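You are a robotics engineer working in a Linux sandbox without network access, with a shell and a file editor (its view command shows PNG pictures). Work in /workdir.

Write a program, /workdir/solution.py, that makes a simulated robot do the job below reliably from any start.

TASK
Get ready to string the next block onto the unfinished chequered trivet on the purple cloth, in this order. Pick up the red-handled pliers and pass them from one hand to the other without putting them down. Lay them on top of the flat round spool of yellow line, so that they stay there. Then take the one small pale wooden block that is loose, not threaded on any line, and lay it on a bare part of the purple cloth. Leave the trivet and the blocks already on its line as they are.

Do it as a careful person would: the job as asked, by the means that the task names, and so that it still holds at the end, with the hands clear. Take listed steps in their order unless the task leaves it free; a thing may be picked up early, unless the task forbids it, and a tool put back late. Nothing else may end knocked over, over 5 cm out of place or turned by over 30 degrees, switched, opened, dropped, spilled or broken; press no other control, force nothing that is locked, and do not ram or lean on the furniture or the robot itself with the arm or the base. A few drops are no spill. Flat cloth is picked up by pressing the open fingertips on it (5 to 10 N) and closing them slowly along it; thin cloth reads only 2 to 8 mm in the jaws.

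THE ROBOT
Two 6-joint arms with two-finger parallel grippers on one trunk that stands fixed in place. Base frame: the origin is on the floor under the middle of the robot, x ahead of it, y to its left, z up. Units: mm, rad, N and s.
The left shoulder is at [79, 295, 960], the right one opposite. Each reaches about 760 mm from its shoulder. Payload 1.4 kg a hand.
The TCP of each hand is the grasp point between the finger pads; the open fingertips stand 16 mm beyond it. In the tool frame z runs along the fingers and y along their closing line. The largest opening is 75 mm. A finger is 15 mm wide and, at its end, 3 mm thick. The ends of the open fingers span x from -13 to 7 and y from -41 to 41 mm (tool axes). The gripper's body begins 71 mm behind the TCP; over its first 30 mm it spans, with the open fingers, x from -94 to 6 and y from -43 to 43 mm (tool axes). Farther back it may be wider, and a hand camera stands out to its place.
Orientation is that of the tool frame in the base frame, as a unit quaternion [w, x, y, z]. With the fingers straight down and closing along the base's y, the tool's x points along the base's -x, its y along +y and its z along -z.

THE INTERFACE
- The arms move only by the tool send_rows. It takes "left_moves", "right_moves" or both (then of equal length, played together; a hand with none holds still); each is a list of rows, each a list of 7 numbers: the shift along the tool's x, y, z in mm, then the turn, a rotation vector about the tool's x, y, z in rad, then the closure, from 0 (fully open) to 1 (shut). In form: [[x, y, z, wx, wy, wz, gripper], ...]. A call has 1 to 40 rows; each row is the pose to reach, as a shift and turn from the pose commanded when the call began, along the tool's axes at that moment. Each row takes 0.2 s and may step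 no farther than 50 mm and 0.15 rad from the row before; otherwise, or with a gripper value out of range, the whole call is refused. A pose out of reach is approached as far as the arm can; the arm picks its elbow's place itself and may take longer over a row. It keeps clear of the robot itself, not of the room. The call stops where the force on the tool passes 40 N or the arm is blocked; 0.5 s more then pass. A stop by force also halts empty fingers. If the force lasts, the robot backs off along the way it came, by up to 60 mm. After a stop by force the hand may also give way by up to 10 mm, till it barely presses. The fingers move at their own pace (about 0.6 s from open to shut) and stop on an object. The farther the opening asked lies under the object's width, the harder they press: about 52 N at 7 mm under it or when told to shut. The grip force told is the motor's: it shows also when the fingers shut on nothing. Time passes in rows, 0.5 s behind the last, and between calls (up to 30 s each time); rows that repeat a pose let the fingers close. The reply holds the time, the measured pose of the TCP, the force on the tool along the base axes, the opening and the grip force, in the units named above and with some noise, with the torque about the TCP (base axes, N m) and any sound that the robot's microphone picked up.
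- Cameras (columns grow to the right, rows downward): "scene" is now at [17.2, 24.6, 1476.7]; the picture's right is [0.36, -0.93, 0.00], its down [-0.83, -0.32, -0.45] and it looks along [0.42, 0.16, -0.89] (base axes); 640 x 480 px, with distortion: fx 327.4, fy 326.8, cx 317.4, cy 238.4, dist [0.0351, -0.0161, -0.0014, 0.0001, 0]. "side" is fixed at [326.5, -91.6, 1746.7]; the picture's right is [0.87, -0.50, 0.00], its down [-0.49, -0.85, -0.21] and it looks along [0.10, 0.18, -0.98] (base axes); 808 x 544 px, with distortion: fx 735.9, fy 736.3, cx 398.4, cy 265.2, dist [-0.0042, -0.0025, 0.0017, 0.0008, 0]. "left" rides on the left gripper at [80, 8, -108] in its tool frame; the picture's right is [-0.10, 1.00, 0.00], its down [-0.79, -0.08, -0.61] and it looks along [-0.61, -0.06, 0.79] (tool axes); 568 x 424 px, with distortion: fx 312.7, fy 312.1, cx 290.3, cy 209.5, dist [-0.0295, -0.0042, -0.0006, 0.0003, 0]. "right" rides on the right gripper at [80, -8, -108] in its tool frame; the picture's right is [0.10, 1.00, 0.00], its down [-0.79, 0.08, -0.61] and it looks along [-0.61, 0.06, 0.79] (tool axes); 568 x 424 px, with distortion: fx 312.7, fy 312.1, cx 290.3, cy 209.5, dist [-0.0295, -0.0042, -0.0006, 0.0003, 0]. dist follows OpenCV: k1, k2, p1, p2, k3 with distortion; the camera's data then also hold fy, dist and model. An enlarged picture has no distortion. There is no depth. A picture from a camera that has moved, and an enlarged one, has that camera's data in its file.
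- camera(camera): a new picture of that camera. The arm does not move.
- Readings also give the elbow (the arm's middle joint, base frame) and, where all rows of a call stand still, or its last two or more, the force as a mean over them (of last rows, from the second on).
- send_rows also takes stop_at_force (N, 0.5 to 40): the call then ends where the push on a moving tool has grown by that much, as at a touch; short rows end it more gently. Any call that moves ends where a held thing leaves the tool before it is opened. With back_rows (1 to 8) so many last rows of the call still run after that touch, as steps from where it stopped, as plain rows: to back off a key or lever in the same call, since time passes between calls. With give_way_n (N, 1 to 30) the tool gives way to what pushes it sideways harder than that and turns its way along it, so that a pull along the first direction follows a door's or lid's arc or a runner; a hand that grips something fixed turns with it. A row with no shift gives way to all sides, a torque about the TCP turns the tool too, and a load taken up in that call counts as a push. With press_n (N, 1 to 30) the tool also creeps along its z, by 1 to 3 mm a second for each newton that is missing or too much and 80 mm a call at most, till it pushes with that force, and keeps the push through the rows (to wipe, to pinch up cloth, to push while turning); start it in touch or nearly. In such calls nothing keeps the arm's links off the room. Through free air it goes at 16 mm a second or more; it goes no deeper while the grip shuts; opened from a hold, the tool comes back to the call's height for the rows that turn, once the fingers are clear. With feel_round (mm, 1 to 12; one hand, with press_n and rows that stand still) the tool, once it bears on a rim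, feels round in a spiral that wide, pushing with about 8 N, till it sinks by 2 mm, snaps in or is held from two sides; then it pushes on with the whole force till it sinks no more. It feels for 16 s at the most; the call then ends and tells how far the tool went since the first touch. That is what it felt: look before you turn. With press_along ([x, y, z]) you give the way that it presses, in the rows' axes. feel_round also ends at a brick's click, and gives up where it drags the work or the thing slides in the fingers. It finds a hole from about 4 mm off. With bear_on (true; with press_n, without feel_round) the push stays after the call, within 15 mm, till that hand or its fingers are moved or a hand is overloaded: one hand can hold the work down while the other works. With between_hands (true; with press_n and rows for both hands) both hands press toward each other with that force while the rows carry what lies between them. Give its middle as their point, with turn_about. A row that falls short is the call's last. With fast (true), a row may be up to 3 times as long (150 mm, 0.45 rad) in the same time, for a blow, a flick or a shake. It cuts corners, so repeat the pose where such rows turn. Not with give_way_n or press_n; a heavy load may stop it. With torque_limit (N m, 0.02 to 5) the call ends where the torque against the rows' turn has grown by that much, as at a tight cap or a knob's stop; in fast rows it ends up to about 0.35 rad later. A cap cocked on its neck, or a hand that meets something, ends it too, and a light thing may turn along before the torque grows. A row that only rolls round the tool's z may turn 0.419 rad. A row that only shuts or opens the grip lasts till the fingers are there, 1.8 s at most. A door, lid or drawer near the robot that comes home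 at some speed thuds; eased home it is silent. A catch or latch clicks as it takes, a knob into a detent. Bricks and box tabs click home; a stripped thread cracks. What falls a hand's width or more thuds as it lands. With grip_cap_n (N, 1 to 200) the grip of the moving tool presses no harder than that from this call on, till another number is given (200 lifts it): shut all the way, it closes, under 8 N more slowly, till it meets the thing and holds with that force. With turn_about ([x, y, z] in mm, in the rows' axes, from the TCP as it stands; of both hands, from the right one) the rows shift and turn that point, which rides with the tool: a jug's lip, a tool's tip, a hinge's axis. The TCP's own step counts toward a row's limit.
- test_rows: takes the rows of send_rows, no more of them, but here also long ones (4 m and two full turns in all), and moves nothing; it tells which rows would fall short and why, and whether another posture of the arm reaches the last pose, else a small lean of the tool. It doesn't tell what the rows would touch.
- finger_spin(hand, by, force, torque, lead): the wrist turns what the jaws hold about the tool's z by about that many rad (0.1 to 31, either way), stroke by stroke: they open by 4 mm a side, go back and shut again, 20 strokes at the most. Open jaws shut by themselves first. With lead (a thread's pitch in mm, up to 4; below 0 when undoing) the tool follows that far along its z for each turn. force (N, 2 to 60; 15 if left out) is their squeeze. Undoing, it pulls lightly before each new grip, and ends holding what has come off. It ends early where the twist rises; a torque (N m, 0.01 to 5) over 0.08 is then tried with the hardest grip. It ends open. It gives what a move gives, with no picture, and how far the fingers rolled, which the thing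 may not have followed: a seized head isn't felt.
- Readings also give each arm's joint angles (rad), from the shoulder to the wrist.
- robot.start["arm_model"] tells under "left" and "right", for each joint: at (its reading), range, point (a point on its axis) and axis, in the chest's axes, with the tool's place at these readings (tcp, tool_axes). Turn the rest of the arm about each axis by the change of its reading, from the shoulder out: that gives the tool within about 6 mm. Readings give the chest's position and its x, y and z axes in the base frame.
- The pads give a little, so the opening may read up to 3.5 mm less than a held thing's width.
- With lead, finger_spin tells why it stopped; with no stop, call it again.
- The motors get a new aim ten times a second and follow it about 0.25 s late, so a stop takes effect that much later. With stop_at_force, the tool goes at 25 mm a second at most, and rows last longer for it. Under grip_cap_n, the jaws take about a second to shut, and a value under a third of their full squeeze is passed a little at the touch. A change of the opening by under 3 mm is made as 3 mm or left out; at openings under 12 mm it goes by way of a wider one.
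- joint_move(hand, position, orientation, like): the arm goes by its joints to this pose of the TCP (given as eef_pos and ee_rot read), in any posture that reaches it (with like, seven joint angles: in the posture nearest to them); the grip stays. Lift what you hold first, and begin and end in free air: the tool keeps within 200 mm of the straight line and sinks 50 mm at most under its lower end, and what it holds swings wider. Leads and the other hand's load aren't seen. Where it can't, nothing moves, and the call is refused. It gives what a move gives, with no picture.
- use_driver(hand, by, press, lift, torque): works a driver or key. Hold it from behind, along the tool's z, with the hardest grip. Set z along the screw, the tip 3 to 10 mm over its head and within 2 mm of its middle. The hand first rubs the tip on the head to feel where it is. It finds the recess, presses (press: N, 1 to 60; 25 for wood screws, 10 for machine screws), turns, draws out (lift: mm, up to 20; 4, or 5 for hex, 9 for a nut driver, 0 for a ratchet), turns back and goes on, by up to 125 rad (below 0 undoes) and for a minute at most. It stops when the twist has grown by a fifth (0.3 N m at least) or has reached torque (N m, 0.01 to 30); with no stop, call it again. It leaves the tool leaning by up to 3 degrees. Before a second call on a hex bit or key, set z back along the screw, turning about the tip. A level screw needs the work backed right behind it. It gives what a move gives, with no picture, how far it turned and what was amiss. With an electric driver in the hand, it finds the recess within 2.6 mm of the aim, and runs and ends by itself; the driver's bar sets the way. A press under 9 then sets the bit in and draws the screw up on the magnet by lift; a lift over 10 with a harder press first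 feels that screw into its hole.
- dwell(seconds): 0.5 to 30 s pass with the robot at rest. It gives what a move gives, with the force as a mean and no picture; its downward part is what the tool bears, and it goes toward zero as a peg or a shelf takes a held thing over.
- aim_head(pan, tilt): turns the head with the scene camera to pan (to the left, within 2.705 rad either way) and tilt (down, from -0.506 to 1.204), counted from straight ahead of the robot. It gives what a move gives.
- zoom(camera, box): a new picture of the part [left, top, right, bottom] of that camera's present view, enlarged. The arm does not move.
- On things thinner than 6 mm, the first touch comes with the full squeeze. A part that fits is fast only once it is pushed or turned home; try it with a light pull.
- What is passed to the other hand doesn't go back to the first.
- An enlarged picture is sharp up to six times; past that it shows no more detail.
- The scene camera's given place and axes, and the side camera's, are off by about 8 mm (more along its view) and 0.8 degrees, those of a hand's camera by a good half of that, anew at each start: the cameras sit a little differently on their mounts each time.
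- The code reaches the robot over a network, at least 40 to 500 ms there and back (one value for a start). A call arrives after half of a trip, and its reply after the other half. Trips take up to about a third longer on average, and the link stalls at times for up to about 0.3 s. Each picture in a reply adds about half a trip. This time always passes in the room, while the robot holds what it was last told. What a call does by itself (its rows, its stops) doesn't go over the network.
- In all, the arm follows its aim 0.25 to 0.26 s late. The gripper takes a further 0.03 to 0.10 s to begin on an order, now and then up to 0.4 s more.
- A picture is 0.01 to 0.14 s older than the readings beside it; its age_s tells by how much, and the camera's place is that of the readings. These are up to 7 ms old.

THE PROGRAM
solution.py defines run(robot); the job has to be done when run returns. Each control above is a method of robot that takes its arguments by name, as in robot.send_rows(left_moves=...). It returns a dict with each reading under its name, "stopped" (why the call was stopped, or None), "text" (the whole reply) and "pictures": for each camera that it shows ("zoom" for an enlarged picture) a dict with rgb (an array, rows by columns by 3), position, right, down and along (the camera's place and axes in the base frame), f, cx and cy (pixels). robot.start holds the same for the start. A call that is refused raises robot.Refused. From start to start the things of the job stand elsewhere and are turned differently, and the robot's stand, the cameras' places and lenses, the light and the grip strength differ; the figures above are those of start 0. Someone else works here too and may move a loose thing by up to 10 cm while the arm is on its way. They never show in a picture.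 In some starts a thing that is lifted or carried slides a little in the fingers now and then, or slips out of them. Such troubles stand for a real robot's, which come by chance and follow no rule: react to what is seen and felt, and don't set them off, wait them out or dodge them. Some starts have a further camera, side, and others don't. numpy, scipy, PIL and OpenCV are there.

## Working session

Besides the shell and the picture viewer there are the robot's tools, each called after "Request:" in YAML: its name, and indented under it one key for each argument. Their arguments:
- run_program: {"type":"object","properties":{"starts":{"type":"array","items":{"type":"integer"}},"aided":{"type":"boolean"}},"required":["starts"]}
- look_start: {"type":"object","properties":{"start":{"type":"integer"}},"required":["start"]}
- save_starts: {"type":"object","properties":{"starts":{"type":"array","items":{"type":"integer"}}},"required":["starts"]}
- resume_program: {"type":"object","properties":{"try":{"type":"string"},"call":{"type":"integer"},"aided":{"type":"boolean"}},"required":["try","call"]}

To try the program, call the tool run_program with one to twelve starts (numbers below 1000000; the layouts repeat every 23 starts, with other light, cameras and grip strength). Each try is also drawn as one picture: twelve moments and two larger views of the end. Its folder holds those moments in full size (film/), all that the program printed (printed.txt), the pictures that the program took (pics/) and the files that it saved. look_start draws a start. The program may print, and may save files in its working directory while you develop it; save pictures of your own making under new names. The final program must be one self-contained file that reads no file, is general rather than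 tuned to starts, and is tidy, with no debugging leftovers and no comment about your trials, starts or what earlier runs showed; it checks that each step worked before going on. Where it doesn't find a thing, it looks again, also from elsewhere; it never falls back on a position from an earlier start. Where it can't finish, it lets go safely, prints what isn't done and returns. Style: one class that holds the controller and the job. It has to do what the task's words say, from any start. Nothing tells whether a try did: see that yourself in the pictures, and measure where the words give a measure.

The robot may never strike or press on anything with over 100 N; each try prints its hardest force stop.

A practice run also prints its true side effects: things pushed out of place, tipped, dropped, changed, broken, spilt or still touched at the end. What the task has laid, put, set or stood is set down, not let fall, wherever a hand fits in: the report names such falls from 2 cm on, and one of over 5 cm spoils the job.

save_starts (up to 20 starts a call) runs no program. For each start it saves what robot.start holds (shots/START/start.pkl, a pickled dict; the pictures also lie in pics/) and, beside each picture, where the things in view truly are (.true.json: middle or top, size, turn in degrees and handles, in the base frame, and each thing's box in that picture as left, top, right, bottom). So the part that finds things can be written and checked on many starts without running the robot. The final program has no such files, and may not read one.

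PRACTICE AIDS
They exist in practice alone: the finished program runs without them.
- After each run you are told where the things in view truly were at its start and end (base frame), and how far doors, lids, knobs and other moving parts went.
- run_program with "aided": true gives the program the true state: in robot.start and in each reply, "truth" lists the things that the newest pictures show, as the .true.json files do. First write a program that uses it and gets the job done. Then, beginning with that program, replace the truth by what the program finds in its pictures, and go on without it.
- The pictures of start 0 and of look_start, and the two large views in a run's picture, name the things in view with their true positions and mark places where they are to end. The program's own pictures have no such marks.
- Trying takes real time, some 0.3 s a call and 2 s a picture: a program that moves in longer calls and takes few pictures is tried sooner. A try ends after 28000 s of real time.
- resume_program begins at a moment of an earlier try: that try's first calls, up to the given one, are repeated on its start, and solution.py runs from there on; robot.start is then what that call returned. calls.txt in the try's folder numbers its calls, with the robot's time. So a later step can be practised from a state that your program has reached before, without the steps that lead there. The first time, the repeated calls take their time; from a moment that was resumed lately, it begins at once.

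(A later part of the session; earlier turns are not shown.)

View /workdir/dev/ends_040.png

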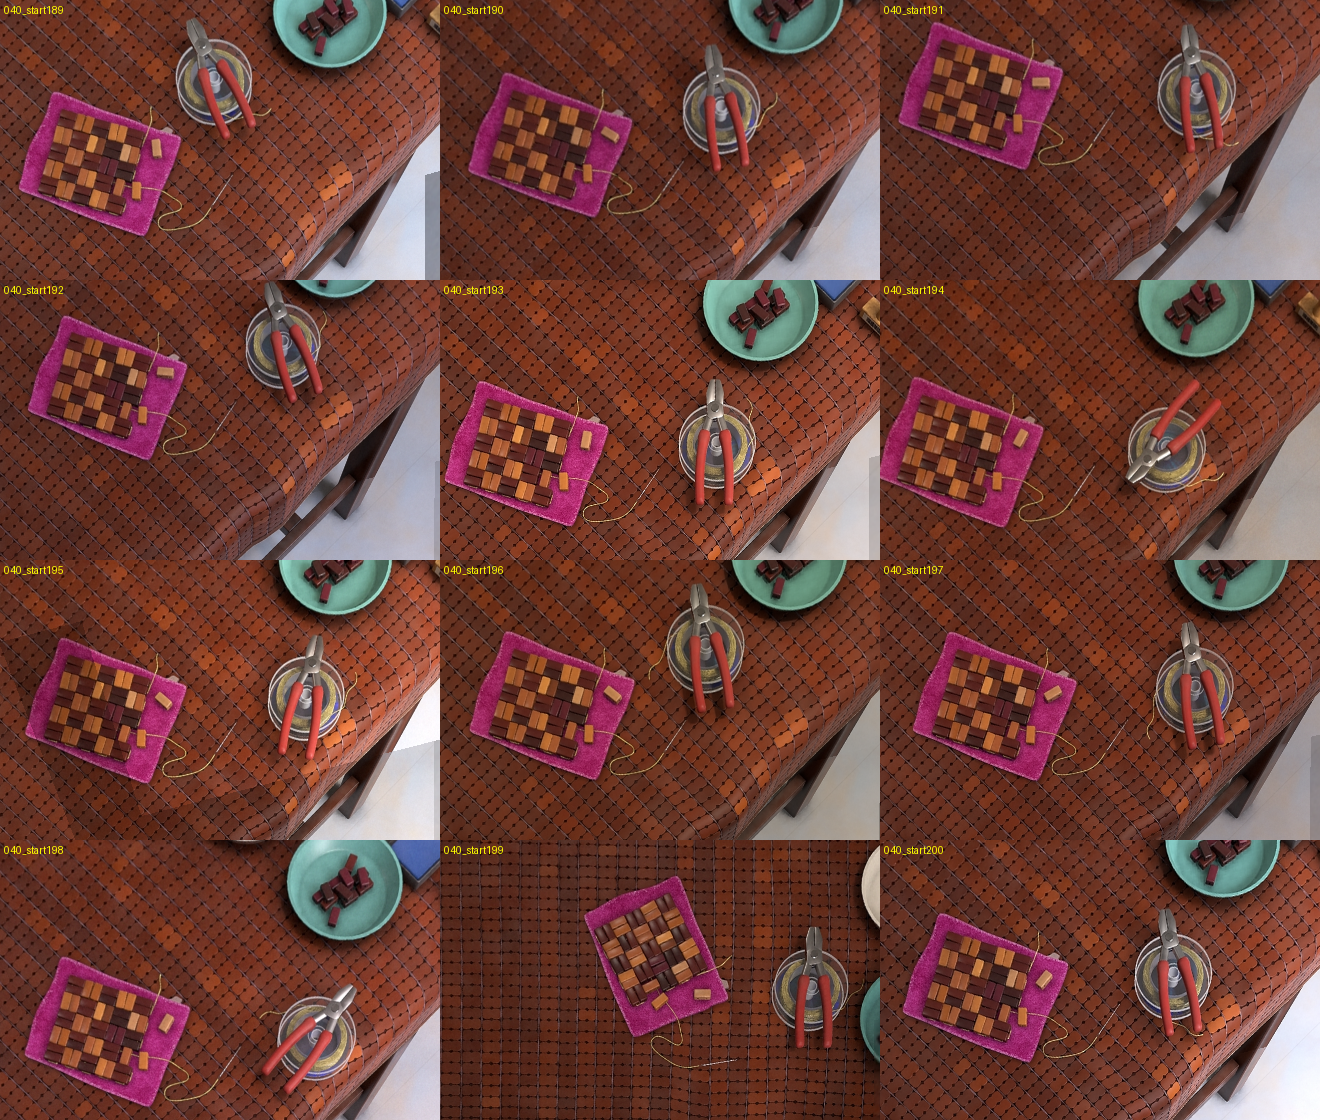

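Request:
run_program:
  starts: [201,202,203,204,205,206,207,208,209,210,211]

```text
start 201: the program ran to its end; ended at 336 s after 113 calls; force stops 0; side effects: none; picture: runs/045_start201/film.png
truly, at the start (base frame, mm): pliers middle [358.0, 454.0, 768.0], turned 103.0 degrees; line spool middle [540.0, -102.0, 771.0], turned 49.0 degrees; pale wooden block middle [703.0, 55.0, 764.0], turned 67.0 degrees; microfibre cloth middle [562.0, 216.0, 761.0], its own corners [[527.0, 336.0, 762.0], [452.0, 153.0, 762.0], [598.0, 93.0, 762.0], [672.0, 282.0, 762.0]], 100% lying open; spool line middle [490.0, -136.0, 763.0]; working line middle [495.0, 116.0, 762.0]; block pair middle [527.0, 290.0, 767.0], turned to 0.1 degrees (shut 0.0, open 16.0); block pair middle [520.0, 265.0, 767.0], turned to 0.0 degrees (shut 0.0, open 16.0); block pair middle [512.0, 241.0, 767.0], turned to -1.5 degrees (shut 0.0, open 16.0); block pair middle [552.0, 283.0, 766.0], turned to 0.1 degrees (shut 0.0, open 16.0); block pair middle [505.0, 216.0, 767.0], turned to -0.1 degrees (shut 0.0, open 16.0); block pair middle [544.0, 258.0, 766.0], turned to 0.0 degrees (shut 0.0, open 16.0); outer strung block middle [516.0, 160.0, 766.0], turned -3.0 degrees; block pair middle [537.0, 233.0, 766.0], turned to -0.8 degrees (shut 0.0, open 16.0); block pair middle [497.0, 191.0, 767.0], turned to -0.1 degrees (shut 0.0, open 16.0); block pair middle [577.0, 275.0, 766.0], turned to 0.1 degrees (shut 0.0, open 16.0)
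truly, at the end (base frame, mm): pliers middle [535.0, -93.0, 790.0], turned 9.0 degrees; line spool middle [543.0, -101.0, 771.0], turned 50.0 degrees; pale wooden block middle [574.0, 128.0, 767.0], turned 85.0 degrees; microfibre cloth middle [563.0, 216.0, 761.0], its own corners [[527.0, 336.0, 762.0], [456.0, 151.0, 762.0], [600.0, 94.0, 762.0], [672.0, 282.0, 762.0]], 100% lying open; spool line middle [494.0, -136.0, 763.0]
truly, parts that move: block pair turns from 0 (shut) to 16 (open) degrees: 0.1 at the start, 0.1 to 0.1 on the way, 0.1 at the end; block pair turns from 0 (shut) to 16 (open) degrees: 0 at the start, 0 to 0.1 on the way, 0.1 at the end; block pair turns from 0 (shut) to 16 (open) degrees: -1.5 at the start, -1.5 to -1.5 on the way, -1.5 at the end; block pair turns from 0 (shut) to 16 (open) degrees: 0.1 at the start, 0 to 0.1 on the way, 0 at the end; block pair turns from 0 (shut) to 16 (open) degrees: -0.1 at the start, -0.1 to -0 on the way, -0 at the end; block pair turns from 0 (shut) to 16 (open) degrees: 0 at the start, 0 to 0 on the way, 0 at the end; block pair turns from 0 (shut) to 16 (open) degrees: -0.8 at the start, -0.8 to -0.8 on the way, -0.8 at the end; block pair turns from 0 (shut) to 16 (open) degrees: -0.1 at the start, -0.1 to -0 on the way, -0 at the end

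start 202: the program ran to its end; ended at 334 s after 113 calls; force stops 0; side effects: none; picture: runs/045_start202/film.png
truly, at the start (base frame, mm): pliers middle [227.0, 465.0, 768.0], turned 40.0 degrees; line spool middle [536.0, -27.0, 771.0], turned -126.0 degrees; pale wooden block middle [715.0, 108.0, 764.0], turned 119.0 degrees; microfibre cloth middle [527.0, 251.0, 761.0], its own corners [[492.0, 372.0, 762.0], [416.0, 188.0, 762.0], [562.0, 129.0, 762.0], [636.0, 317.0, 762.0]], 100% lying open; block pair middle [492.0, 325.0, 767.0], turned to 0.1 degrees (shut 0.0, open 16.0); block pair middle [484.0, 301.0, 767.0], turned to 0.0 degrees (shut 0.0, open 16.0); block pair middle [517.0, 318.0, 766.0], turned to 0.1 degrees (shut 0.0, open 16.0); block pair middle [477.0, 276.0, 767.0], turned to -1.5 degrees (shut 0.0, open 16.0); working line middle [459.0, 152.0, 762.0]; block pair middle [509.0, 293.0, 766.0], turned to 0.0 degrees (shut 0.0, open 16.0); block pair middle [541.0, 310.0, 766.0], turned to 0.1 degrees (shut 0.0, open 16.0); block pair middle [469.0, 251.0, 767.0], turned to -0.1 degrees (shut 0.0, open 16.0); block pair middle [502.0, 268.0, 766.0], turned to -0.8 degrees (shut 0.0, open 16.0); spool line middle [582.0, 13.0, 764.0]; block pair middle [534.0, 286.0, 766.0], turned to 0.0 degrees (shut 0.0, open 16.0); block pair middle [462.0, 227.0, 767.0], turned to -0.1 degrees (shut 0.0, open 16.0)
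truly, at the end (base frame, mm): pliers middle [529.0, -20.0, 790.0], turned 29.0 degrees; line spool middle [537.0, -26.0, 771.0], turned -126.0 degrees; pale wooden block middle [539.0, 162.0, 767.0], turned 130.0 degrees; microfibre cloth middle [527.0, 251.0, 761.0], its own corners [[492.0, 371.0, 762.0], [420.0, 187.0, 762.0], [564.0, 129.0, 762.0], [636.0, 317.0, 762.0]], 100% lying open
truly, parts that move: block pair turns from 0 (shut) to 16 (open) degrees: 0.1 at the start, 0.1 to 0.1 on the way, 0.1 at the end; block pair turns from 0 (shut) to 16 (open) degrees: 0 at the start, 0 to 0.1 on the way, 0.1 at the end; block pair turns from 0 (shut) to 16 (open) degrees: 0.1 at the start, 0 to 0.1 on the way, 0 at the end; block pair turns from 0 (shut) to 16 (open) degrees: -1.5 at the start, -1.5 to -1.5 on the way, -1.5 at the end; block pair turns from 0 (shut) to 16 (open) degrees: 0 at the start, 0 to 0 on the way, 0 at the end; block pair turns from 0 (shut) to 16 (open) degrees: 0.1 at the start, 0.1 to 0.1 on the way, 0.1 at the end; block pair turns from 0 (shut) to 16 (open) degrees: -0.1 at the start, -0.1 to -0 on the way, -0 at the end; block pair turns from 0 (shut) to 16 (open) degrees: -0.8 at the start, -0.8 to -0.8 on the way, -0.8 at the end

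start 203: the program ran to its end; ended at 370 s after 110 calls; force stops 0; side effects: none; picture: runs/045_start203/film.png
truly, at the start (base frame, mm): pliers middle [285.0, 385.0, 768.0], turned -177.0 degrees; line spool middle [509.0, -78.0, 771.0], turned 167.0 degrees; pale wooden block middle [602.0, 44.0, 764.0], turned -143.0 degrees; microfibre cloth middle [491.0, 216.0, 761.0], its own corners [[456.0, 336.0, 762.0], [381.0, 153.0, 762.0], [527.0, 93.0, 762.0], [601.0, 282.0, 762.0]], 100% lying open; threading needle middle [447.0, 34.0, 761.0], turned -35.0 degrees; block pair middle [427.0, 191.0, 767.0], turned to -0.1 degrees (shut 0.0, open 16.0); working line middle [424.0, 116.0, 762.0]; outer strung block middle [446.0, 160.0, 766.0], turned -3.0 degrees; block pair middle [434.0, 216.0, 767.0], turned to -0.1 degrees (shut 0.0, open 16.0); inner strung block middle [452.0, 186.0, 766.0], turned -17.0 degrees; block pair middle [442.0, 241.0, 767.0], turned to -1.5 degrees (shut 0.0, open 16.0); block pair middle [459.0, 208.0, 766.0], turned to -0.1 degrees (shut 0.0, open 16.0); block pair middle [476.0, 176.0, 766.0], turned to -0.1 degrees (shut 0.0, open 16.0); spool line middle [563.0, -105.0, 764.0]; block pair middle [466.0, 233.0, 766.0], turned to -0.8 degrees (shut 0.0, open 16.0); block pair middle [449.0, 265.0, 767.0], turned to 0.0 degrees (shut 0.0, open 16.0)
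truly, at the end (base frame, mm): pliers middle [501.0, -68.0, 790.0], turned 9.0 degrees; line spool middle [511.0, -77.0, 771.0], turned 167.0 degrees; pale wooden block middle [503.0, 127.0, 767.0], turned -131.0 degrees; microfibre cloth middle [491.0, 216.0, 761.0], its own corners [[456.0, 336.0, 762.0], [382.0, 152.0, 762.0], [528.0, 93.0, 762.0], [601.0, 281.0, 762.0]], 100% lying open; block pair middle [457.0, 290.0, 767.0], turned to 0.1 degrees (shut 0.0, open 16.0); spool line middle [565.0, -104.0, 764.0]; block pair middle [449.0, 265.0, 767.0], turned to 0.1 degrees (shut 0.0, open 16.0); rubber stamp middle [682.0, -307.0, 797.0], turned -135.0 degrees; block pair middle [442.0, 241.0, 767.0], turned to -1.5 degrees (shut 0.0, open 16.0)
truly, parts that move: block pair turns from 0 (shut) to 16 (open) degrees: -0.1 at the start, -0.1 to -0 on the way, -0 at the end; block pair turns from 0 (shut) to 16 (open) degrees: -0.1 at the start, -0.1 to -0 on the way, -0 at the end; block pair turns from 0 (shut) to 16 (open) degrees: -1.5 at the start, -1.5 to -1.5 on the way, -1.5 at the end; block pair turns from 0 (shut) to 16 (open) degrees: -0.1 at the start, -0.1 to -0 on the way, -0 at the end; block pair turns from 0 (shut) to 16 (open) degrees: -0.1 at the start, -0.1 to -0 on the way, -0 at the end; block pair turns from 0 (shut) to 16 (open) degrees: -0.8 at the start, -0.8 to -0.8 on the way, -0.8 at the end; block pair turns from 0 (shut) to 16 (open) degrees: 0 at the start, 0 to 0.1 on the way, 0.1 at the end; block pair turns from 0 (shut) to 16 (open) degrees: -0.1 at the start, -0.1 to -0 on the way, -0 at the end

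start 204: the program ran to its end; ended at 549 s after 160 calls; force stops 0; side effects: none; picture: runs/045_start204/film.png
truly, at the start (base frame, mm): pliers middle [333.0, 372.0, 768.0], turned 155.0 degrees; line spool middle [552.0, -94.0, 771.0], turned 142.0 degrees; pale wooden block middle [714.0, 142.0, 764.0], turned -103.0 degrees; microfibre cloth middle [562.0, 216.0, 761.0], its own corners [[527.0, 336.0, 762.0], [452.0, 153.0, 762.0], [598.0, 93.0, 762.0], [672.0, 282.0, 762.0]], 100% lying open; threading needle middle [518.0, 34.0, 761.0], turned -35.0 degrees; block pair middle [497.0, 191.0, 767.0], turned to -0.1 degrees (shut 0.0, open 16.0); block pair middle [505.0, 216.0, 767.0], turned to -0.1 degrees (shut 0.0, open 16.0); block pair middle [512.0, 241.0, 767.0], turned to -1.5 degrees (shut 0.0, open 16.0); block pair middle [520.0, 265.0, 767.0], turned to 0.0 degrees (shut 0.0, open 16.0); outer strung block middle [516.0, 160.0, 766.0], turned -3.0 degrees; inner strung block middle [523.0, 186.0, 766.0], turned -17.0 degrees; working line middle [495.0, 116.0, 762.0]; block pair middle [530.0, 208.0, 766.0], turned to -0.1 degrees (shut 0.0, open 16.0); block pair middle [537.0, 233.0, 766.0], turned to -0.8 degrees (shut 0.0, open 16.0); block pair middle [527.0, 290.0, 767.0], turned to 0.1 degrees (shut 0.0, open 16.0); spool line middle [590.0, -142.0, 764.0]
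truly, at the end (base frame, mm): pliers middle [565.0, -92.0, 790.0], turned -79.0 degrees; line spool middle [554.0, -94.0, 771.0], turned 142.0 degrees; pale wooden block middle [579.0, 125.0, 767.0], turned -86.0 degrees; microfibre cloth middle [563.0, 215.0, 761.0], its own corners [[527.0, 336.0, 762.0], [456.0, 151.0, 762.0], [601.0, 94.0, 762.0], [672.0, 282.0, 762.0]], 100% lying open; spool line middle [592.0, -142.0, 764.0]
truly, parts that move: block pair turns from 0 (shut) to 16 (open) degrees: -0.1 at the start, -0.1 to -0.1 on the way, -0.1 at the end; block pair turns from 0 (shut) to 16 (open) degrees: -0.1 at the start, -0.1 to -0.1 on the way, -0.1 at the end; block pair turns from 0 (shut) to 16 (open) degrees: -1.5 at the start, -1.5 to -1.5 on the way, -1.5 at the end; block pair turns from 0 (shut) to 16 (open) degrees: 0 at the start, 0 to 0 on the way, 0 at the end; block pair turns from 0 (shut) to 16 (open) degrees: -0.1 at the start, -0.1 to -0.1 on the way, -0.1 at the end; block pair turns from 0 (shut) to 16 (open) degrees: -0.8 at the start, -0.8 to -0.8 on the way, -0.8 at the end; block pair turns from 0 (shut) to 16 (open) degrees: 0.1 at the start, 0.1 to 0.1 on the way, 0.1 at the end; block pair turns from 0 (shut) to 16 (open) degrees: -0.1 at the start, -0.1 to -0 on the way, -0 at the end

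start 205: the program ran to its end; ended at 311 s after 100 calls; force stops 0; side effects: none; picture: runs/045_start205/film.png
truly, at the start (base frame, mm): pliers middle [324.0, 428.0, 768.0], turned 139.0 degrees; line spool middle [487.0, 13.0, 771.0], turned 139.0 degrees; pale wooden block middle [674.0, 79.0, 764.0], turned -177.0 degrees; microfibre cloth middle [491.0, 286.0, 761.0], its own corners [[456.0, 407.0, 762.0], [381.0, 224.0, 762.0], [527.0, 164.0, 762.0], [601.0, 352.0, 762.0]], 100% lying open; block pair middle [427.0, 262.0, 767.0], turned to -0.1 degrees (shut 0.0, open 16.0); block pair middle [434.0, 287.0, 767.0], turned to -0.1 degrees (shut 0.0, open 16.0); outer strung block middle [446.0, 231.0, 766.0], turned -3.0 degrees; inner strung block middle [452.0, 257.0, 766.0], turned -17.0 degrees; block pair middle [442.0, 311.0, 767.0], turned to -1.5 degrees (shut 0.0, open 16.0); working line middle [424.0, 187.0, 762.0]; block pair middle [459.0, 279.0, 766.0], turned to -0.1 degrees (shut 0.0, open 16.0); block pair middle [449.0, 336.0, 767.0], turned to 0.0 degrees (shut 0.0, open 16.0); block pair middle [466.0, 304.0, 766.0], turned to -0.8 degrees (shut 0.0, open 16.0); block pair middle [476.0, 247.0, 766.0], turned to -0.1 degrees (shut 0.0, open 16.0); block pair middle [484.0, 272.0, 766.0], turned to -0.1 degrees (shut 0.0, open 16.0); block pair middle [474.0, 329.0, 766.0], turned to 0.0 degrees (shut 0.0, open 16.0)
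truly, at the end (base frame, mm): pliers middle [481.0, 23.0, 790.0], turned 9.0 degrees; line spool middle [491.0, 16.0, 771.0], turned 139.0 degrees; pale wooden block middle [510.0, 196.0, 767.0], turned 168.0 degrees; microfibre cloth middle [493.0, 286.0, 761.0], its own corners [[455.0, 406.0, 762.0], [386.0, 220.0, 762.0], [533.0, 165.0, 762.0], [601.0, 353.0, 762.0]], 100% lying open; block pair middle [456.0, 360.0, 767.0], turned to 0.0 degrees (shut 0.0, open 16.0); block pair middle [449.0, 335.0, 767.0], turned to 0.0 degrees (shut 0.0, open 16.0); block pair middle [442.0, 310.0, 767.0], turned to -1.5 degrees (shut 0.0, open 16.0); block pair middle [435.0, 286.0, 767.0], turned to -0.0 degrees (shut 0.0, open 16.0); block pair middle [481.0, 353.0, 766.0], turned to 0.0 degrees (shut 0.0, open 16.0); block pair middle [427.0, 261.0, 767.0], turned to -0.0 degrees (shut 0.0, open 16.0); block pair middle [474.0, 328.0, 766.0], turned to 0.0 degrees (shut 0.0, open 16.0); block pair middle [467.0, 303.0, 766.0], turned to -0.8 degrees (shut 0.0, open 16.0)
truly, parts that move: block pair turns from 0 (shut) to 16 (open) degrees: -0.1 at the start, -0.1 to -0.1 on the way, -0.1 at the end; block pair turns from 0 (shut) to 16 (open) degrees: -0.1 at the start, -0.1 to -0.1 on the way, -0.1 at the end; block pair turns from 0 (shut) to 16 (open) degrees: -1.5 at the start, -1.5 to -1.5 on the way, -1.5 at the end; block pair turns from 0 (shut) to 16 (open) degrees: -0.1 at the start, -0.1 to -0 on the way, -0 at the end; block pair turns from 0 (shut) to 16 (open) degrees: 0 at the start, 0 to 0 on the way, 0 at the end; block pair turns from 0 (shut) to 16 (open) degrees: -0.8 at the start, -0.8 to -0.8 on the way, -0.8 at the end; block pair turns from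 0 (shut) to 16 (open) degrees: -0.1 at the start, -0.1 to -0.1 on the way, -0.1 at the end; block pair turns from 0 (shut) to 16 (open) degrees: -0.1 at the start, -0.1 to -0.1 on the way, -0.1 at the end

start 206: the program ran to its end; ended at 478 s after 141 calls; force stops 0; side effects: none; picture: runs/045_start206/film.png
truly, at the start (base frame, mm): pliers middle [206.0, 435.0, 768.0], turned -22.0 degrees; line spool middle [583.0, -23.0, 771.0], turned -38.0 degrees; pale wooden block middle [535.0, 62.0, 764.0], turned 169.0 degrees; microfibre cloth middle [527.0, 251.0, 761.0], its own corners [[492.0, 371.0, 762.0], [416.0, 188.0, 762.0], [562.0, 129.0, 762.0], [637.0, 317.0, 762.0]], 100% lying open; threading needle middle [483.0, 69.0, 761.0], turned -35.0 degrees; spool line middle [545.0, 25.0, 764.0]; working line middle [459.0, 152.0, 762.0]; block pair middle [492.0, 325.0, 767.0], turned to 0.1 degrees (shut 0.0, open 16.0); block pair middle [484.0, 301.0, 767.0], turned to 0.0 degrees (shut 0.0, open 16.0); block pair middle [517.0, 318.0, 766.0], turned to 0.1 degrees (shut 0.0, open 16.0); outer strung block middle [481.0, 196.0, 766.0], turned -3.0 degrees; block pair middle [477.0, 276.0, 767.0], turned to -1.5 degrees (shut 0.0, open 16.0); block pair middle [509.0, 293.0, 766.0], turned to 0.0 degrees (shut 0.0, open 16.0); block pair middle [462.0, 226.0, 767.0], turned to -0.1 degrees (shut 0.0, open 16.0); block pair middle [541.0, 310.0, 766.0], turned to 0.1 degrees (shut 0.0, open 16.0); block pair middle [470.0, 251.0, 767.0], turned to -0.1 degrees (shut 0.0, open 16.0)
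truly, at the end (base frame, mm): pliers middle [571.0, -21.0, 790.0], turned 38.0 degrees; line spool middle [583.0, -22.0, 771.0], turned -38.0 degrees; pale wooden block middle [538.0, 162.0, 767.0], turned 169.0 degrees; microfibre cloth middle [527.0, 251.0, 761.0], its own corners [[492.0, 371.0, 762.0], [417.0, 188.0, 762.0], [563.0, 129.0, 762.0], [637.0, 317.0, 762.0]], 100% lying open; block pair middle [492.0, 325.0, 767.0], turned to 0.1 degrees (shut 0.0, open 16.0); block pair middle [484.0, 301.0, 767.0], turned to 0.1 degrees (shut 0.0, open 16.0)
truly, parts that move: block pair turns from 0 (shut) to 16 (open) degrees: 0.1 at the start, 0.1 to 0.1 on the way, 0.1 at the end; block pair turns from 0 (shut) to 16 (open) degrees: 0 at the start, 0 to 0.1 on the way, 0.1 at the end; block pair turns from 0 (shut) to 16 (open) degrees: 0.1 at the start, 0.1 to 0.1 on the way, 0.1 at the end; block pair turns from 0 (shut) to 16 (open) degrees: -1.5 at the start, -1.5 to -1.5 on the way, -1.5 at the end; block pair turns from 0 (shut) to 16 (open) degrees: 0 at the start, 0 to 0 on the way, 0 at the end; block pair turns from 0 (shut) to 16 (open) degrees: -0.1 at the start, -0.1 to -0.1 on the way, -0.1 at the end; block pair turns from 0 (shut) to 16 (open) degrees: 0.1 at the start, 0.1 to 0.1 on the way, 0.1 at the end; block pair turns from 0 (shut) to 16 (open) degrees: -0.1 at the start, -0.1 to -0.1 on the way, -0.1 at the end

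start 207: the program ran to its end; ended at 298 s after 101 calls; force stops 0; side effects: none; picture: runs/045_start207/film.png
truly, at the start (base frame, mm): pliers middle [269.0, 356.0, 768.0], turned -23.0 degrees; line spool middle [496.0, -91.0, 771.0], turned -9.0 degrees; pale wooden block middle [641.0, 28.0, 764.0], turned -134.0 degrees; microfibre cloth middle [491.0, 216.0, 761.0], its own corners [[456.0, 336.0, 762.0], [381.0, 153.0, 762.0], [527.0, 93.0, 762.0], [601.0, 282.0, 762.0]], 100% lying open; block pair middle [434.0, 216.0, 767.0], turned to -0.1 degrees (shut 0.0, open 16.0); block pair middle [442.0, 241.0, 767.0], turned to -1.5 degrees (shut 0.0, open 16.0); block pair middle [427.0, 191.0, 767.0], turned to -0.1 degrees (shut 0.0, open 16.0); block pair middle [449.0, 265.0, 767.0], turned to 0.0 degrees (shut 0.0, open 16.0); block pair middle [457.0, 290.0, 767.0], turned to 0.1 degrees (shut 0.0, open 16.0); block pair middle [459.0, 208.0, 766.0], turned to -0.1 degrees (shut 0.0, open 16.0); block pair middle [466.0, 233.0, 766.0], turned to -0.8 degrees (shut 0.0, open 16.0); inner strung block middle [452.0, 186.0, 766.0], turned -17.0 degrees; block pair middle [474.0, 258.0, 766.0], turned to 0.0 degrees (shut 0.0, open 16.0); outer strung block middle [446.0, 160.0, 766.0], turned -3.0 degrees; block pair middle [481.0, 282.0, 766.0], turned to 0.1 degrees (shut 0.0, open 16.0); block pair middle [484.0, 201.0, 766.0], turned to -0.1 degrees (shut 0.0, open 16.0)
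truly, at the end (base frame, mm): pliers middle [486.0, -84.0, 790.0], turned 20.0 degrees; line spool middle [498.0, -90.0, 771.0], turned -10.0 degrees; pale wooden block middle [510.0, 125.0, 767.0], turned -118.0 degrees; microfibre cloth middle [491.0, 216.0, 761.0], its own corners [[457.0, 336.0, 762.0], [381.0, 153.0, 762.0], [526.0, 93.0, 762.0], [601.0, 281.0, 762.0]], 100% lying open; spool line middle [442.0, -66.0, 764.0]; rubber stamp middle [682.0, -308.0, 797.0], turned -135.0 degrees; block pair middle [457.0, 290.0, 767.0], turned to 0.1 degrees (shut 0.0, open 16.0); block pair middle [449.0, 265.0, 767.0], turned to 0.1 degrees (shut 0.0, open 16.0)
truly, parts that move: block pair turns from 0 (shut) to 16 (open) degrees: -0.1 at the start, -0.1 to -0.1 on the way, -0.1 at the end; block pair turns from 0 (shut) to 16 (open) degrees: -1.5 at the start, -1.5 to -1.5 on the way, -1.5 at the end; block pair turns from 0 (shut) to 16 (open) degrees: -0.1 at the start, -0.1 to -0.1 on the way, -0.1 at the end; block pair turns from 0 (shut) to 16 (open) degrees: 0 at the start, 0 to 0.1 on the way, 0.1 at the end; block pair turns from 0 (shut) to 16 (open) degrees: 0.1 at the start, 0.1 to 0.1 on the way, 0.1 at the end; block pair turns from 0 (shut) to 16 (open) degrees: -0.1 at the start, -0.1 to -0.1 on the way, -0.1 at the end; block pair turns from 0 (shut) to 16 (open) degrees: -0.8 at the start, -0.8 to -0.8 on the way, -0.8 at the end; block pair turns from 0 (shut) to 16 (open) degrees: 0 at the start, 0 to 0 on the way, 0 at the end

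start 208: the program ran to its end; ended at 278 s after 103 calls; force stops 0; side effects: none; picture: runs/045_start208/film.png
truly, at the start (base frame, mm): pliers middle [231.0, 412.0, 768.0], turned 50.0 degrees; line spool middle [483.0, -91.0, 771.0], turned -12.0 degrees; pale wooden block middle [610.0, 89.0, 764.0], turned 79.0 degrees; microfibre cloth middle [491.0, 216.0, 761.0], its own corners [[456.0, 336.0, 762.0], [381.0, 153.0, 762.0], [527.0, 93.0, 762.0], [601.0, 282.0, 762.0]], 100% lying open; block pair middle [427.0, 191.0, 767.0], turned to -0.1 degrees (shut 0.0, open 16.0); block pair middle [434.0, 216.0, 767.0], turned to -0.1 degrees (shut 0.0, open 16.0); block pair middle [442.0, 241.0, 767.0], turned to -1.5 degrees (shut 0.0, open 16.0); block pair middle [449.0, 265.0, 767.0], turned to 0.0 degrees (shut 0.0, open 16.0); spool line middle [428.0, -64.0, 764.0]; inner strung block middle [452.0, 186.0, 766.0], turned -17.0 degrees; block pair middle [459.0, 208.0, 766.0], turned to -0.1 degrees (shut 0.0, open 16.0); outer strung block middle [446.0, 160.0, 766.0], turned -3.0 degrees; block pair middle [466.0, 233.0, 766.0], turned to -0.8 degrees (shut 0.0, open 16.0); block pair middle [457.0, 290.0, 767.0], turned to 0.1 degrees (shut 0.0, open 16.0); block pair middle [474.0, 258.0, 766.0], turned to 0.0 degrees (shut 0.0, open 16.0); working line middle [424.0, 116.0, 762.0]
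truly, at the end (base frame, mm): pliers middle [488.0, -102.0, 790.0], turned 129.0 degrees; line spool middle [485.0, -91.0, 771.0], turned -12.0 degrees; pale wooden block middle [501.0, 127.0, 767.0], turned 76.0 degrees; microfibre cloth middle [492.0, 215.0, 761.0], its own corners [[456.0, 336.0, 762.0], [386.0, 151.0, 762.0], [530.0, 94.0, 762.0], [601.0, 282.0, 762.0]], 100% lying open; spool line middle [430.0, -65.0, 764.0]; rubber stamp middle [682.0, -307.0, 797.0], turned -135.0 degrees
truly, parts that move: block pair turns from 0 (shut) to 16 (open) degrees: -0.1 at the start, -0.1 to -0.1 on the way, -0.1 at the end; block pair turns from 0 (shut) to 16 (open) degrees: -0.1 at the start, -0.1 to -0.1 on the way, -0.1 at the end; block pair turns from 0 (shut) to 16 (open) degrees: -1.5 at the start, -1.5 to -1.5 on the way, -1.5 at the end; block pair turns from 0 (shut) to 16 (open) degrees: 0 at the start, 0 to 0 on the way, 0 at the end; block pair turns from 0 (shut) to 16 (open) degrees: -0.1 at the start, -0.1 to -0.1 on the way, -0.1 at the end; block pair turns from 0 (shut) to 16 (open) degrees: -0.8 at the start, -0.8 to -0.8 on the way, -0.8 at the end; block pair turns from 0 (shut) to 16 (open) degrees: 0.1 at the start, 0 to 0.1 on the way, 0 at the end; block pair turns from 0 (shut) to 16 (open) degrees: 0 at the start, 0 to 0 on the way, 0 at the end

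start 209: the program ran to its end; ended at 321 s after 102 calls; force stops 0; side effects: none; picture: runs/045_start209/film.png
truly, at the start (base frame, mm): pliers middle [277.0, 325.0, 768.0], turned 122.0 degrees; line spool middle [589.0, -66.0, 771.0], turned -101.0 degrees; pale wooden block middle [643.0, 120.0, 764.0], turned -136.0 degrees; microfibre cloth middle [562.0, 216.0, 761.0], its own corners [[527.0, 336.0, 762.0], [452.0, 153.0, 762.0], [598.0, 93.0, 762.0], [672.0, 282.0, 762.0]], 100% lying open; block pair middle [497.0, 191.0, 767.0], turned to -0.0 degrees (shut 0.0, open 16.0); block pair middle [505.0, 216.0, 767.0], turned to -0.1 degrees (shut 0.0, open 16.0); block pair middle [512.0, 241.0, 767.0], turned to -1.5 degrees (shut 0.0, open 16.0); outer strung block middle [517.0, 160.0, 766.0], turned -3.0 degrees; inner strung block middle [523.0, 186.0, 766.0], turned -17.0 degrees; working line middle [495.0, 116.0, 762.0]; block pair middle [530.0, 208.0, 766.0], turned to -0.1 degrees (shut 0.0, open 16.0); block pair middle [520.0, 265.0, 767.0], turned to 0.0 degrees (shut 0.0, open 16.0); block pair middle [537.0, 233.0, 766.0], turned to -0.8 degrees (shut 0.0, open 16.0); block pair middle [547.0, 176.0, 766.0], turned to -0.1 degrees (shut 0.0, open 16.0); block pair middle [527.0, 290.0, 767.0], turned to 0.1 degrees (shut 0.0, open 16.0); block pair middle [545.0, 258.0, 766.0], turned to 0.0 degrees (shut 0.0, open 16.0)
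truly, at the end (base frame, mm): pliers middle [583.0, -57.0, 790.0], turned 19.0 degrees; line spool middle [590.0, -65.0, 771.0], turned -101.0 degrees; pale wooden block middle [577.0, 123.0, 767.0], turned -132.0 degrees; microfibre cloth middle [563.0, 215.0, 761.0], its own corners [[527.0, 336.0, 762.0], [455.0, 151.0, 762.0], [599.0, 93.0, 762.0], [672.0, 281.0, 762.0]], 100% lying open
truly, parts that move: block pair turns from 0 (shut) to 16 (open) degrees: -0 at the start, -0 to -0 on the way, -0 at the end; block pair turns from 0 (shut) to 16 (open) degrees: -0.1 at the start, -0.1 to -0 on the way, -0 at the end; block pair turns from 0 (shut) to 16 (open) degrees: -1.5 at the start, -1.5 to -1.5 on the way, -1.5 at the end; block pair turns from 0 (shut) to 16 (open) degrees: -0.1 at the start, -0.1 to -0 on the way, -0 at the end; block pair turns from 0 (shut) to 16 (open) degrees: 0 at the start, 0 to 0.1 on the way, 0.1 at the end; block pair turns from 0 (shut) to 16 (open) degrees: -0.8 at the start, -0.8 to -0.8 on the way, -0.8 at the end; block pair turns from 0 (shut) to 16 (open) degrees: -0.1 at the start, -0.1 to -0 on the way, -0 at the end; block pair turns from 0 (shut) to 16 (open) degrees: 0.1 at the start, 0.1 to 0.1 on the way, 0.1 at the end

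start 210: the program ran to its end; ended at 360 s after 135 calls; force stops 0; side effects: none; picture: runs/045_start210/film.png
truly, at the start (base frame, mm): pliers middle [270.0, 418.0, 768.0], turned 121.0 degrees; line spool middle [583.0, -72.0, 771.0], turned 70.0 degrees; pale wooden block middle [700.0, 93.0, 764.0], turned -146.0 degrees; microfibre cloth middle [562.0, 216.0, 761.0], its own corners [[527.0, 336.0, 762.0], [452.0, 153.0, 762.0], [598.0, 93.0, 762.0], [672.0, 282.0, 762.0]], 100% lying open; threading needle middle [518.0, 34.0, 761.0], turned -35.0 degrees; spool line middle [549.0, -123.0, 764.0]; block pair middle [497.0, 191.0, 767.0], turned to -0.1 degrees (shut 0.0, open 16.0); working line middle [495.0, 116.0, 762.0]; block pair middle [505.0, 216.0, 767.0], turned to -0.1 degrees (shut 0.0, open 16.0); outer strung block middle [516.0, 160.0, 766.0], turned -3.0 degrees; inner strung block middle [523.0, 186.0, 766.0], turned -17.0 degrees; block pair middle [512.0, 241.0, 767.0], turned to -1.5 degrees (shut 0.0, open 16.0); block pair middle [530.0, 208.0, 766.0], turned to -0.1 degrees (shut 0.0, open 16.0); block pair middle [520.0, 265.0, 767.0], turned to 0.0 degrees (shut 0.0, open 16.0); block pair middle [547.0, 176.0, 766.0], turned to -0.1 degrees (shut 0.0, open 16.0); block pair middle [537.0, 233.0, 766.0], turned to -0.8 degrees (shut 0.0, open 16.0)
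truly, at the end (base frame, mm): pliers middle [575.0, -65.0, 790.0], turned 29.0 degrees; line spool middle [588.0, -70.0, 771.0], turned 69.0 degrees; pale wooden block middle [584.0, 125.0, 767.0], turned -161.0 degrees; microfibre cloth middle [562.0, 216.0, 761.0], its own corners [[527.0, 336.0, 762.0], [453.0, 152.0, 762.0], [599.0, 94.0, 762.0], [672.0, 282.0, 762.0]], 100% lying open; spool line middle [553.0, -120.0, 764.0]
truly, parts that move: block pair turns from 0 (shut) to 16 (open) degrees: -0.1 at the start, -0.1 to -0 on the way, -0 at the end; block pair turns from 0 (shut) to 16 (open) degrees: -0.1 at the start, -0.1 to -0 on the way, -0 at the end; block pair turns from 0 (shut) to 16 (open) degrees: -1.5 at the start, -1.5 to -1.5 on the way, -1.5 at the end; block pair turns from 0 (shut) to 16 (open) degrees: -0.1 at the start, -0.1 to -0 on the way, -0 at the end; block pair turns from 0 (shut) to 16 (open) degrees: 0 at the start, 0 to 0.1 on the way, 0.1 at the end; block pair turns from 0 (shut) to 16 (open) degrees: -0.1 at the start, -0.1 to -0 on the way, -0 at the end; block pair turns from 0 (shut) to 16 (open) degrees: -0.8 at the start, -0.8 to -0.8 on the way, -0.8 at the end; block pair turns from 0 (shut) to 16 (open) degrees: -0.1 at the start, -0.1 to -0 on the way, -0 at the end

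start 211: the program ran to its end; ended at 405 s after 121 calls; force stops 0; side effects: none; picture: runs/045_start211/film.png
truly, at the start (base frame, mm): pliers middle [292.0, 303.0, 768.0], turned -150.0 degrees; line spool middle [507.0, -61.0, 771.0], turned -3.0 degrees; pale wooden block middle [683.0, 146.0, 764.0], turned 11.0 degrees; microfibre cloth middle [491.0, 216.0, 761.0], its own corners [[456.0, 336.0, 762.0], [381.0, 153.0, 762.0], [527.0, 93.0, 762.0], [601.0, 282.0, 762.0]], 100% lying open; spool line middle [449.0, -44.0, 764.0]; working line middle [424.0, 116.0, 762.0]; block pair middle [427.0, 191.0, 767.0], turned to -0.1 degrees (shut 0.0, open 16.0); block pair middle [434.0, 216.0, 767.0], turned to -0.1 degrees (shut 0.0, open 16.0); outer strung block middle [446.0, 160.0, 766.0], turned -3.0 degrees; inner strung block middle [452.0, 186.0, 766.0], turned -17.0 degrees; block pair middle [442.0, 241.0, 767.0], turned to -1.5 degrees (shut 0.0, open 16.0); block pair middle [459.0, 208.0, 766.0], turned to -0.1 degrees (shut 0.0, open 16.0); block pair middle [449.0, 265.0, 767.0], turned to 0.0 degrees (shut 0.0, open 16.0); block pair middle [466.0, 233.0, 766.0], turned to -0.8 degrees (shut 0.0, open 16.0); block pair middle [476.0, 176.0, 766.0], turned to -0.1 degrees (shut 0.0, open 16.0); block pair middle [484.0, 201.0, 766.0], turned to -0.1 degrees (shut 0.0, open 16.0)
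truly, at the end (base frame, mm): pliers middle [499.0, -49.0, 790.0], turned -1.0 degrees; line spool middle [509.0, -60.0, 771.0], turned -4.0 degrees; pale wooden block middle [513.0, 126.0, 767.0], turned 1.0 degrees; microfibre cloth middle [492.0, 216.0, 761.0], its own corners [[456.0, 336.0, 762.0], [382.0, 152.0, 762.0], [528.0, 93.0, 762.0], [601.0, 282.0, 762.0]], 100% lying open; spool line middle [451.0, -42.0, 764.0]; rubber stamp middle [682.0, -307.0, 797.0], turned -135.0 degrees
truly, parts that move: block pair turns from 0 (shut) to 16 (open) degrees: -0.1 at the start, -0.1 to -0.1 on the way, -0.1 at the end; block pair turns from 0 (shut) to 16 (open) degrees: -0.1 at the start, -0.1 to -0.1 on the way, -0.1 at the end; block pair turns from 0 (shut) to 16 (open) degrees: -1.5 at the start, -1.5 to -1.5 on the way, -1.5 at the end; block pair turns from 0 (shut) to 16 (open) degrees: -0.1 at the start, -0.1 to -0.1 on the way, -0.1 at the end; block pair turns from 0 (shut) to 16 (open) degrees: 0 at the start, 0 to 0 on the way, 0 at the end; block pair turns from 0 (shut) to 16 (open) degrees: -0.8 at the start, -0.8 to -0.8 on the way, -0.8 at the end; block pair turns from 0 (shut) to 16 (open) degrees: -0.1 at the start, -0.1 to -0.1 on the way, -0.1 at the end; block pair turns from 0 (shut) to 16 (open) degrees: -0.1 at the start, -0.1 to -0.1 on the way, -0.1 at the end
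```

```bash
cd /workdir; cmp solution.py dev/job.py && cmp solution.py runs/045_start211/solution.py && echo same; for d in runs/045_*; do echo -n "$d [$(cat $d/printed.txt)] "; ls $d/pics/*.png | sed -E 's/.*_([a-z]+)\.png/\1/' | cut -c1 | tr -d '\n'; echo; done; python3 dev/ends.py 045
```

```text
same
runs/045_start201 [] lrsslrszzzzllllllrrrrrrrrrrszzzzlllllllllllllllszzzz
runs/045_start202 [] lrsslrszzzzllllllrrrrrrrrrrszzzzlllllllllllllllszzzz
runs/045_start203 [] lrsslrszzzzllllllllllrrrrrrrrrrszzzzllllllllllszzzz
runs/045_start204 [] lrsslrszzzzlllllszzzzllllszzzzllllllrrrrrrrrrrrszzzzlllllllllllllllszzzz
runs/045_start205 [] lrsslrszzzzllllllrrrrrrrrrrszzzzllllllllllszzzz
runs/045_start206 [] lrsslrszzzzlszzzzllllllllszzzzlllllllrrrrrrrrrrszzzzllllllllllszzzz
runs/045_start207 [] lrsslrszzzzlllllllrrrrrrrrrrszzzzllllllllllszzzz
runs/045_start208 [] lrsslrszzzzllllllrrrrrrrrrrszzzzllllllllllszzzz
runs/045_start209 [] lrsslrszzzzllllllrrrrrrrrrrszzzzlllllllllllszzzz
runs/045_start210 [] lrsslrszzzzlllllszzzzllllllrrrrrrrrrrszzzzlllllllllllllllszzzz
runs/045_start211 [] lrsslrszzzzlllllszzzzllllllrrrrrrrrrrszzzzllllllllllszzzz
(1320, 1120)
```

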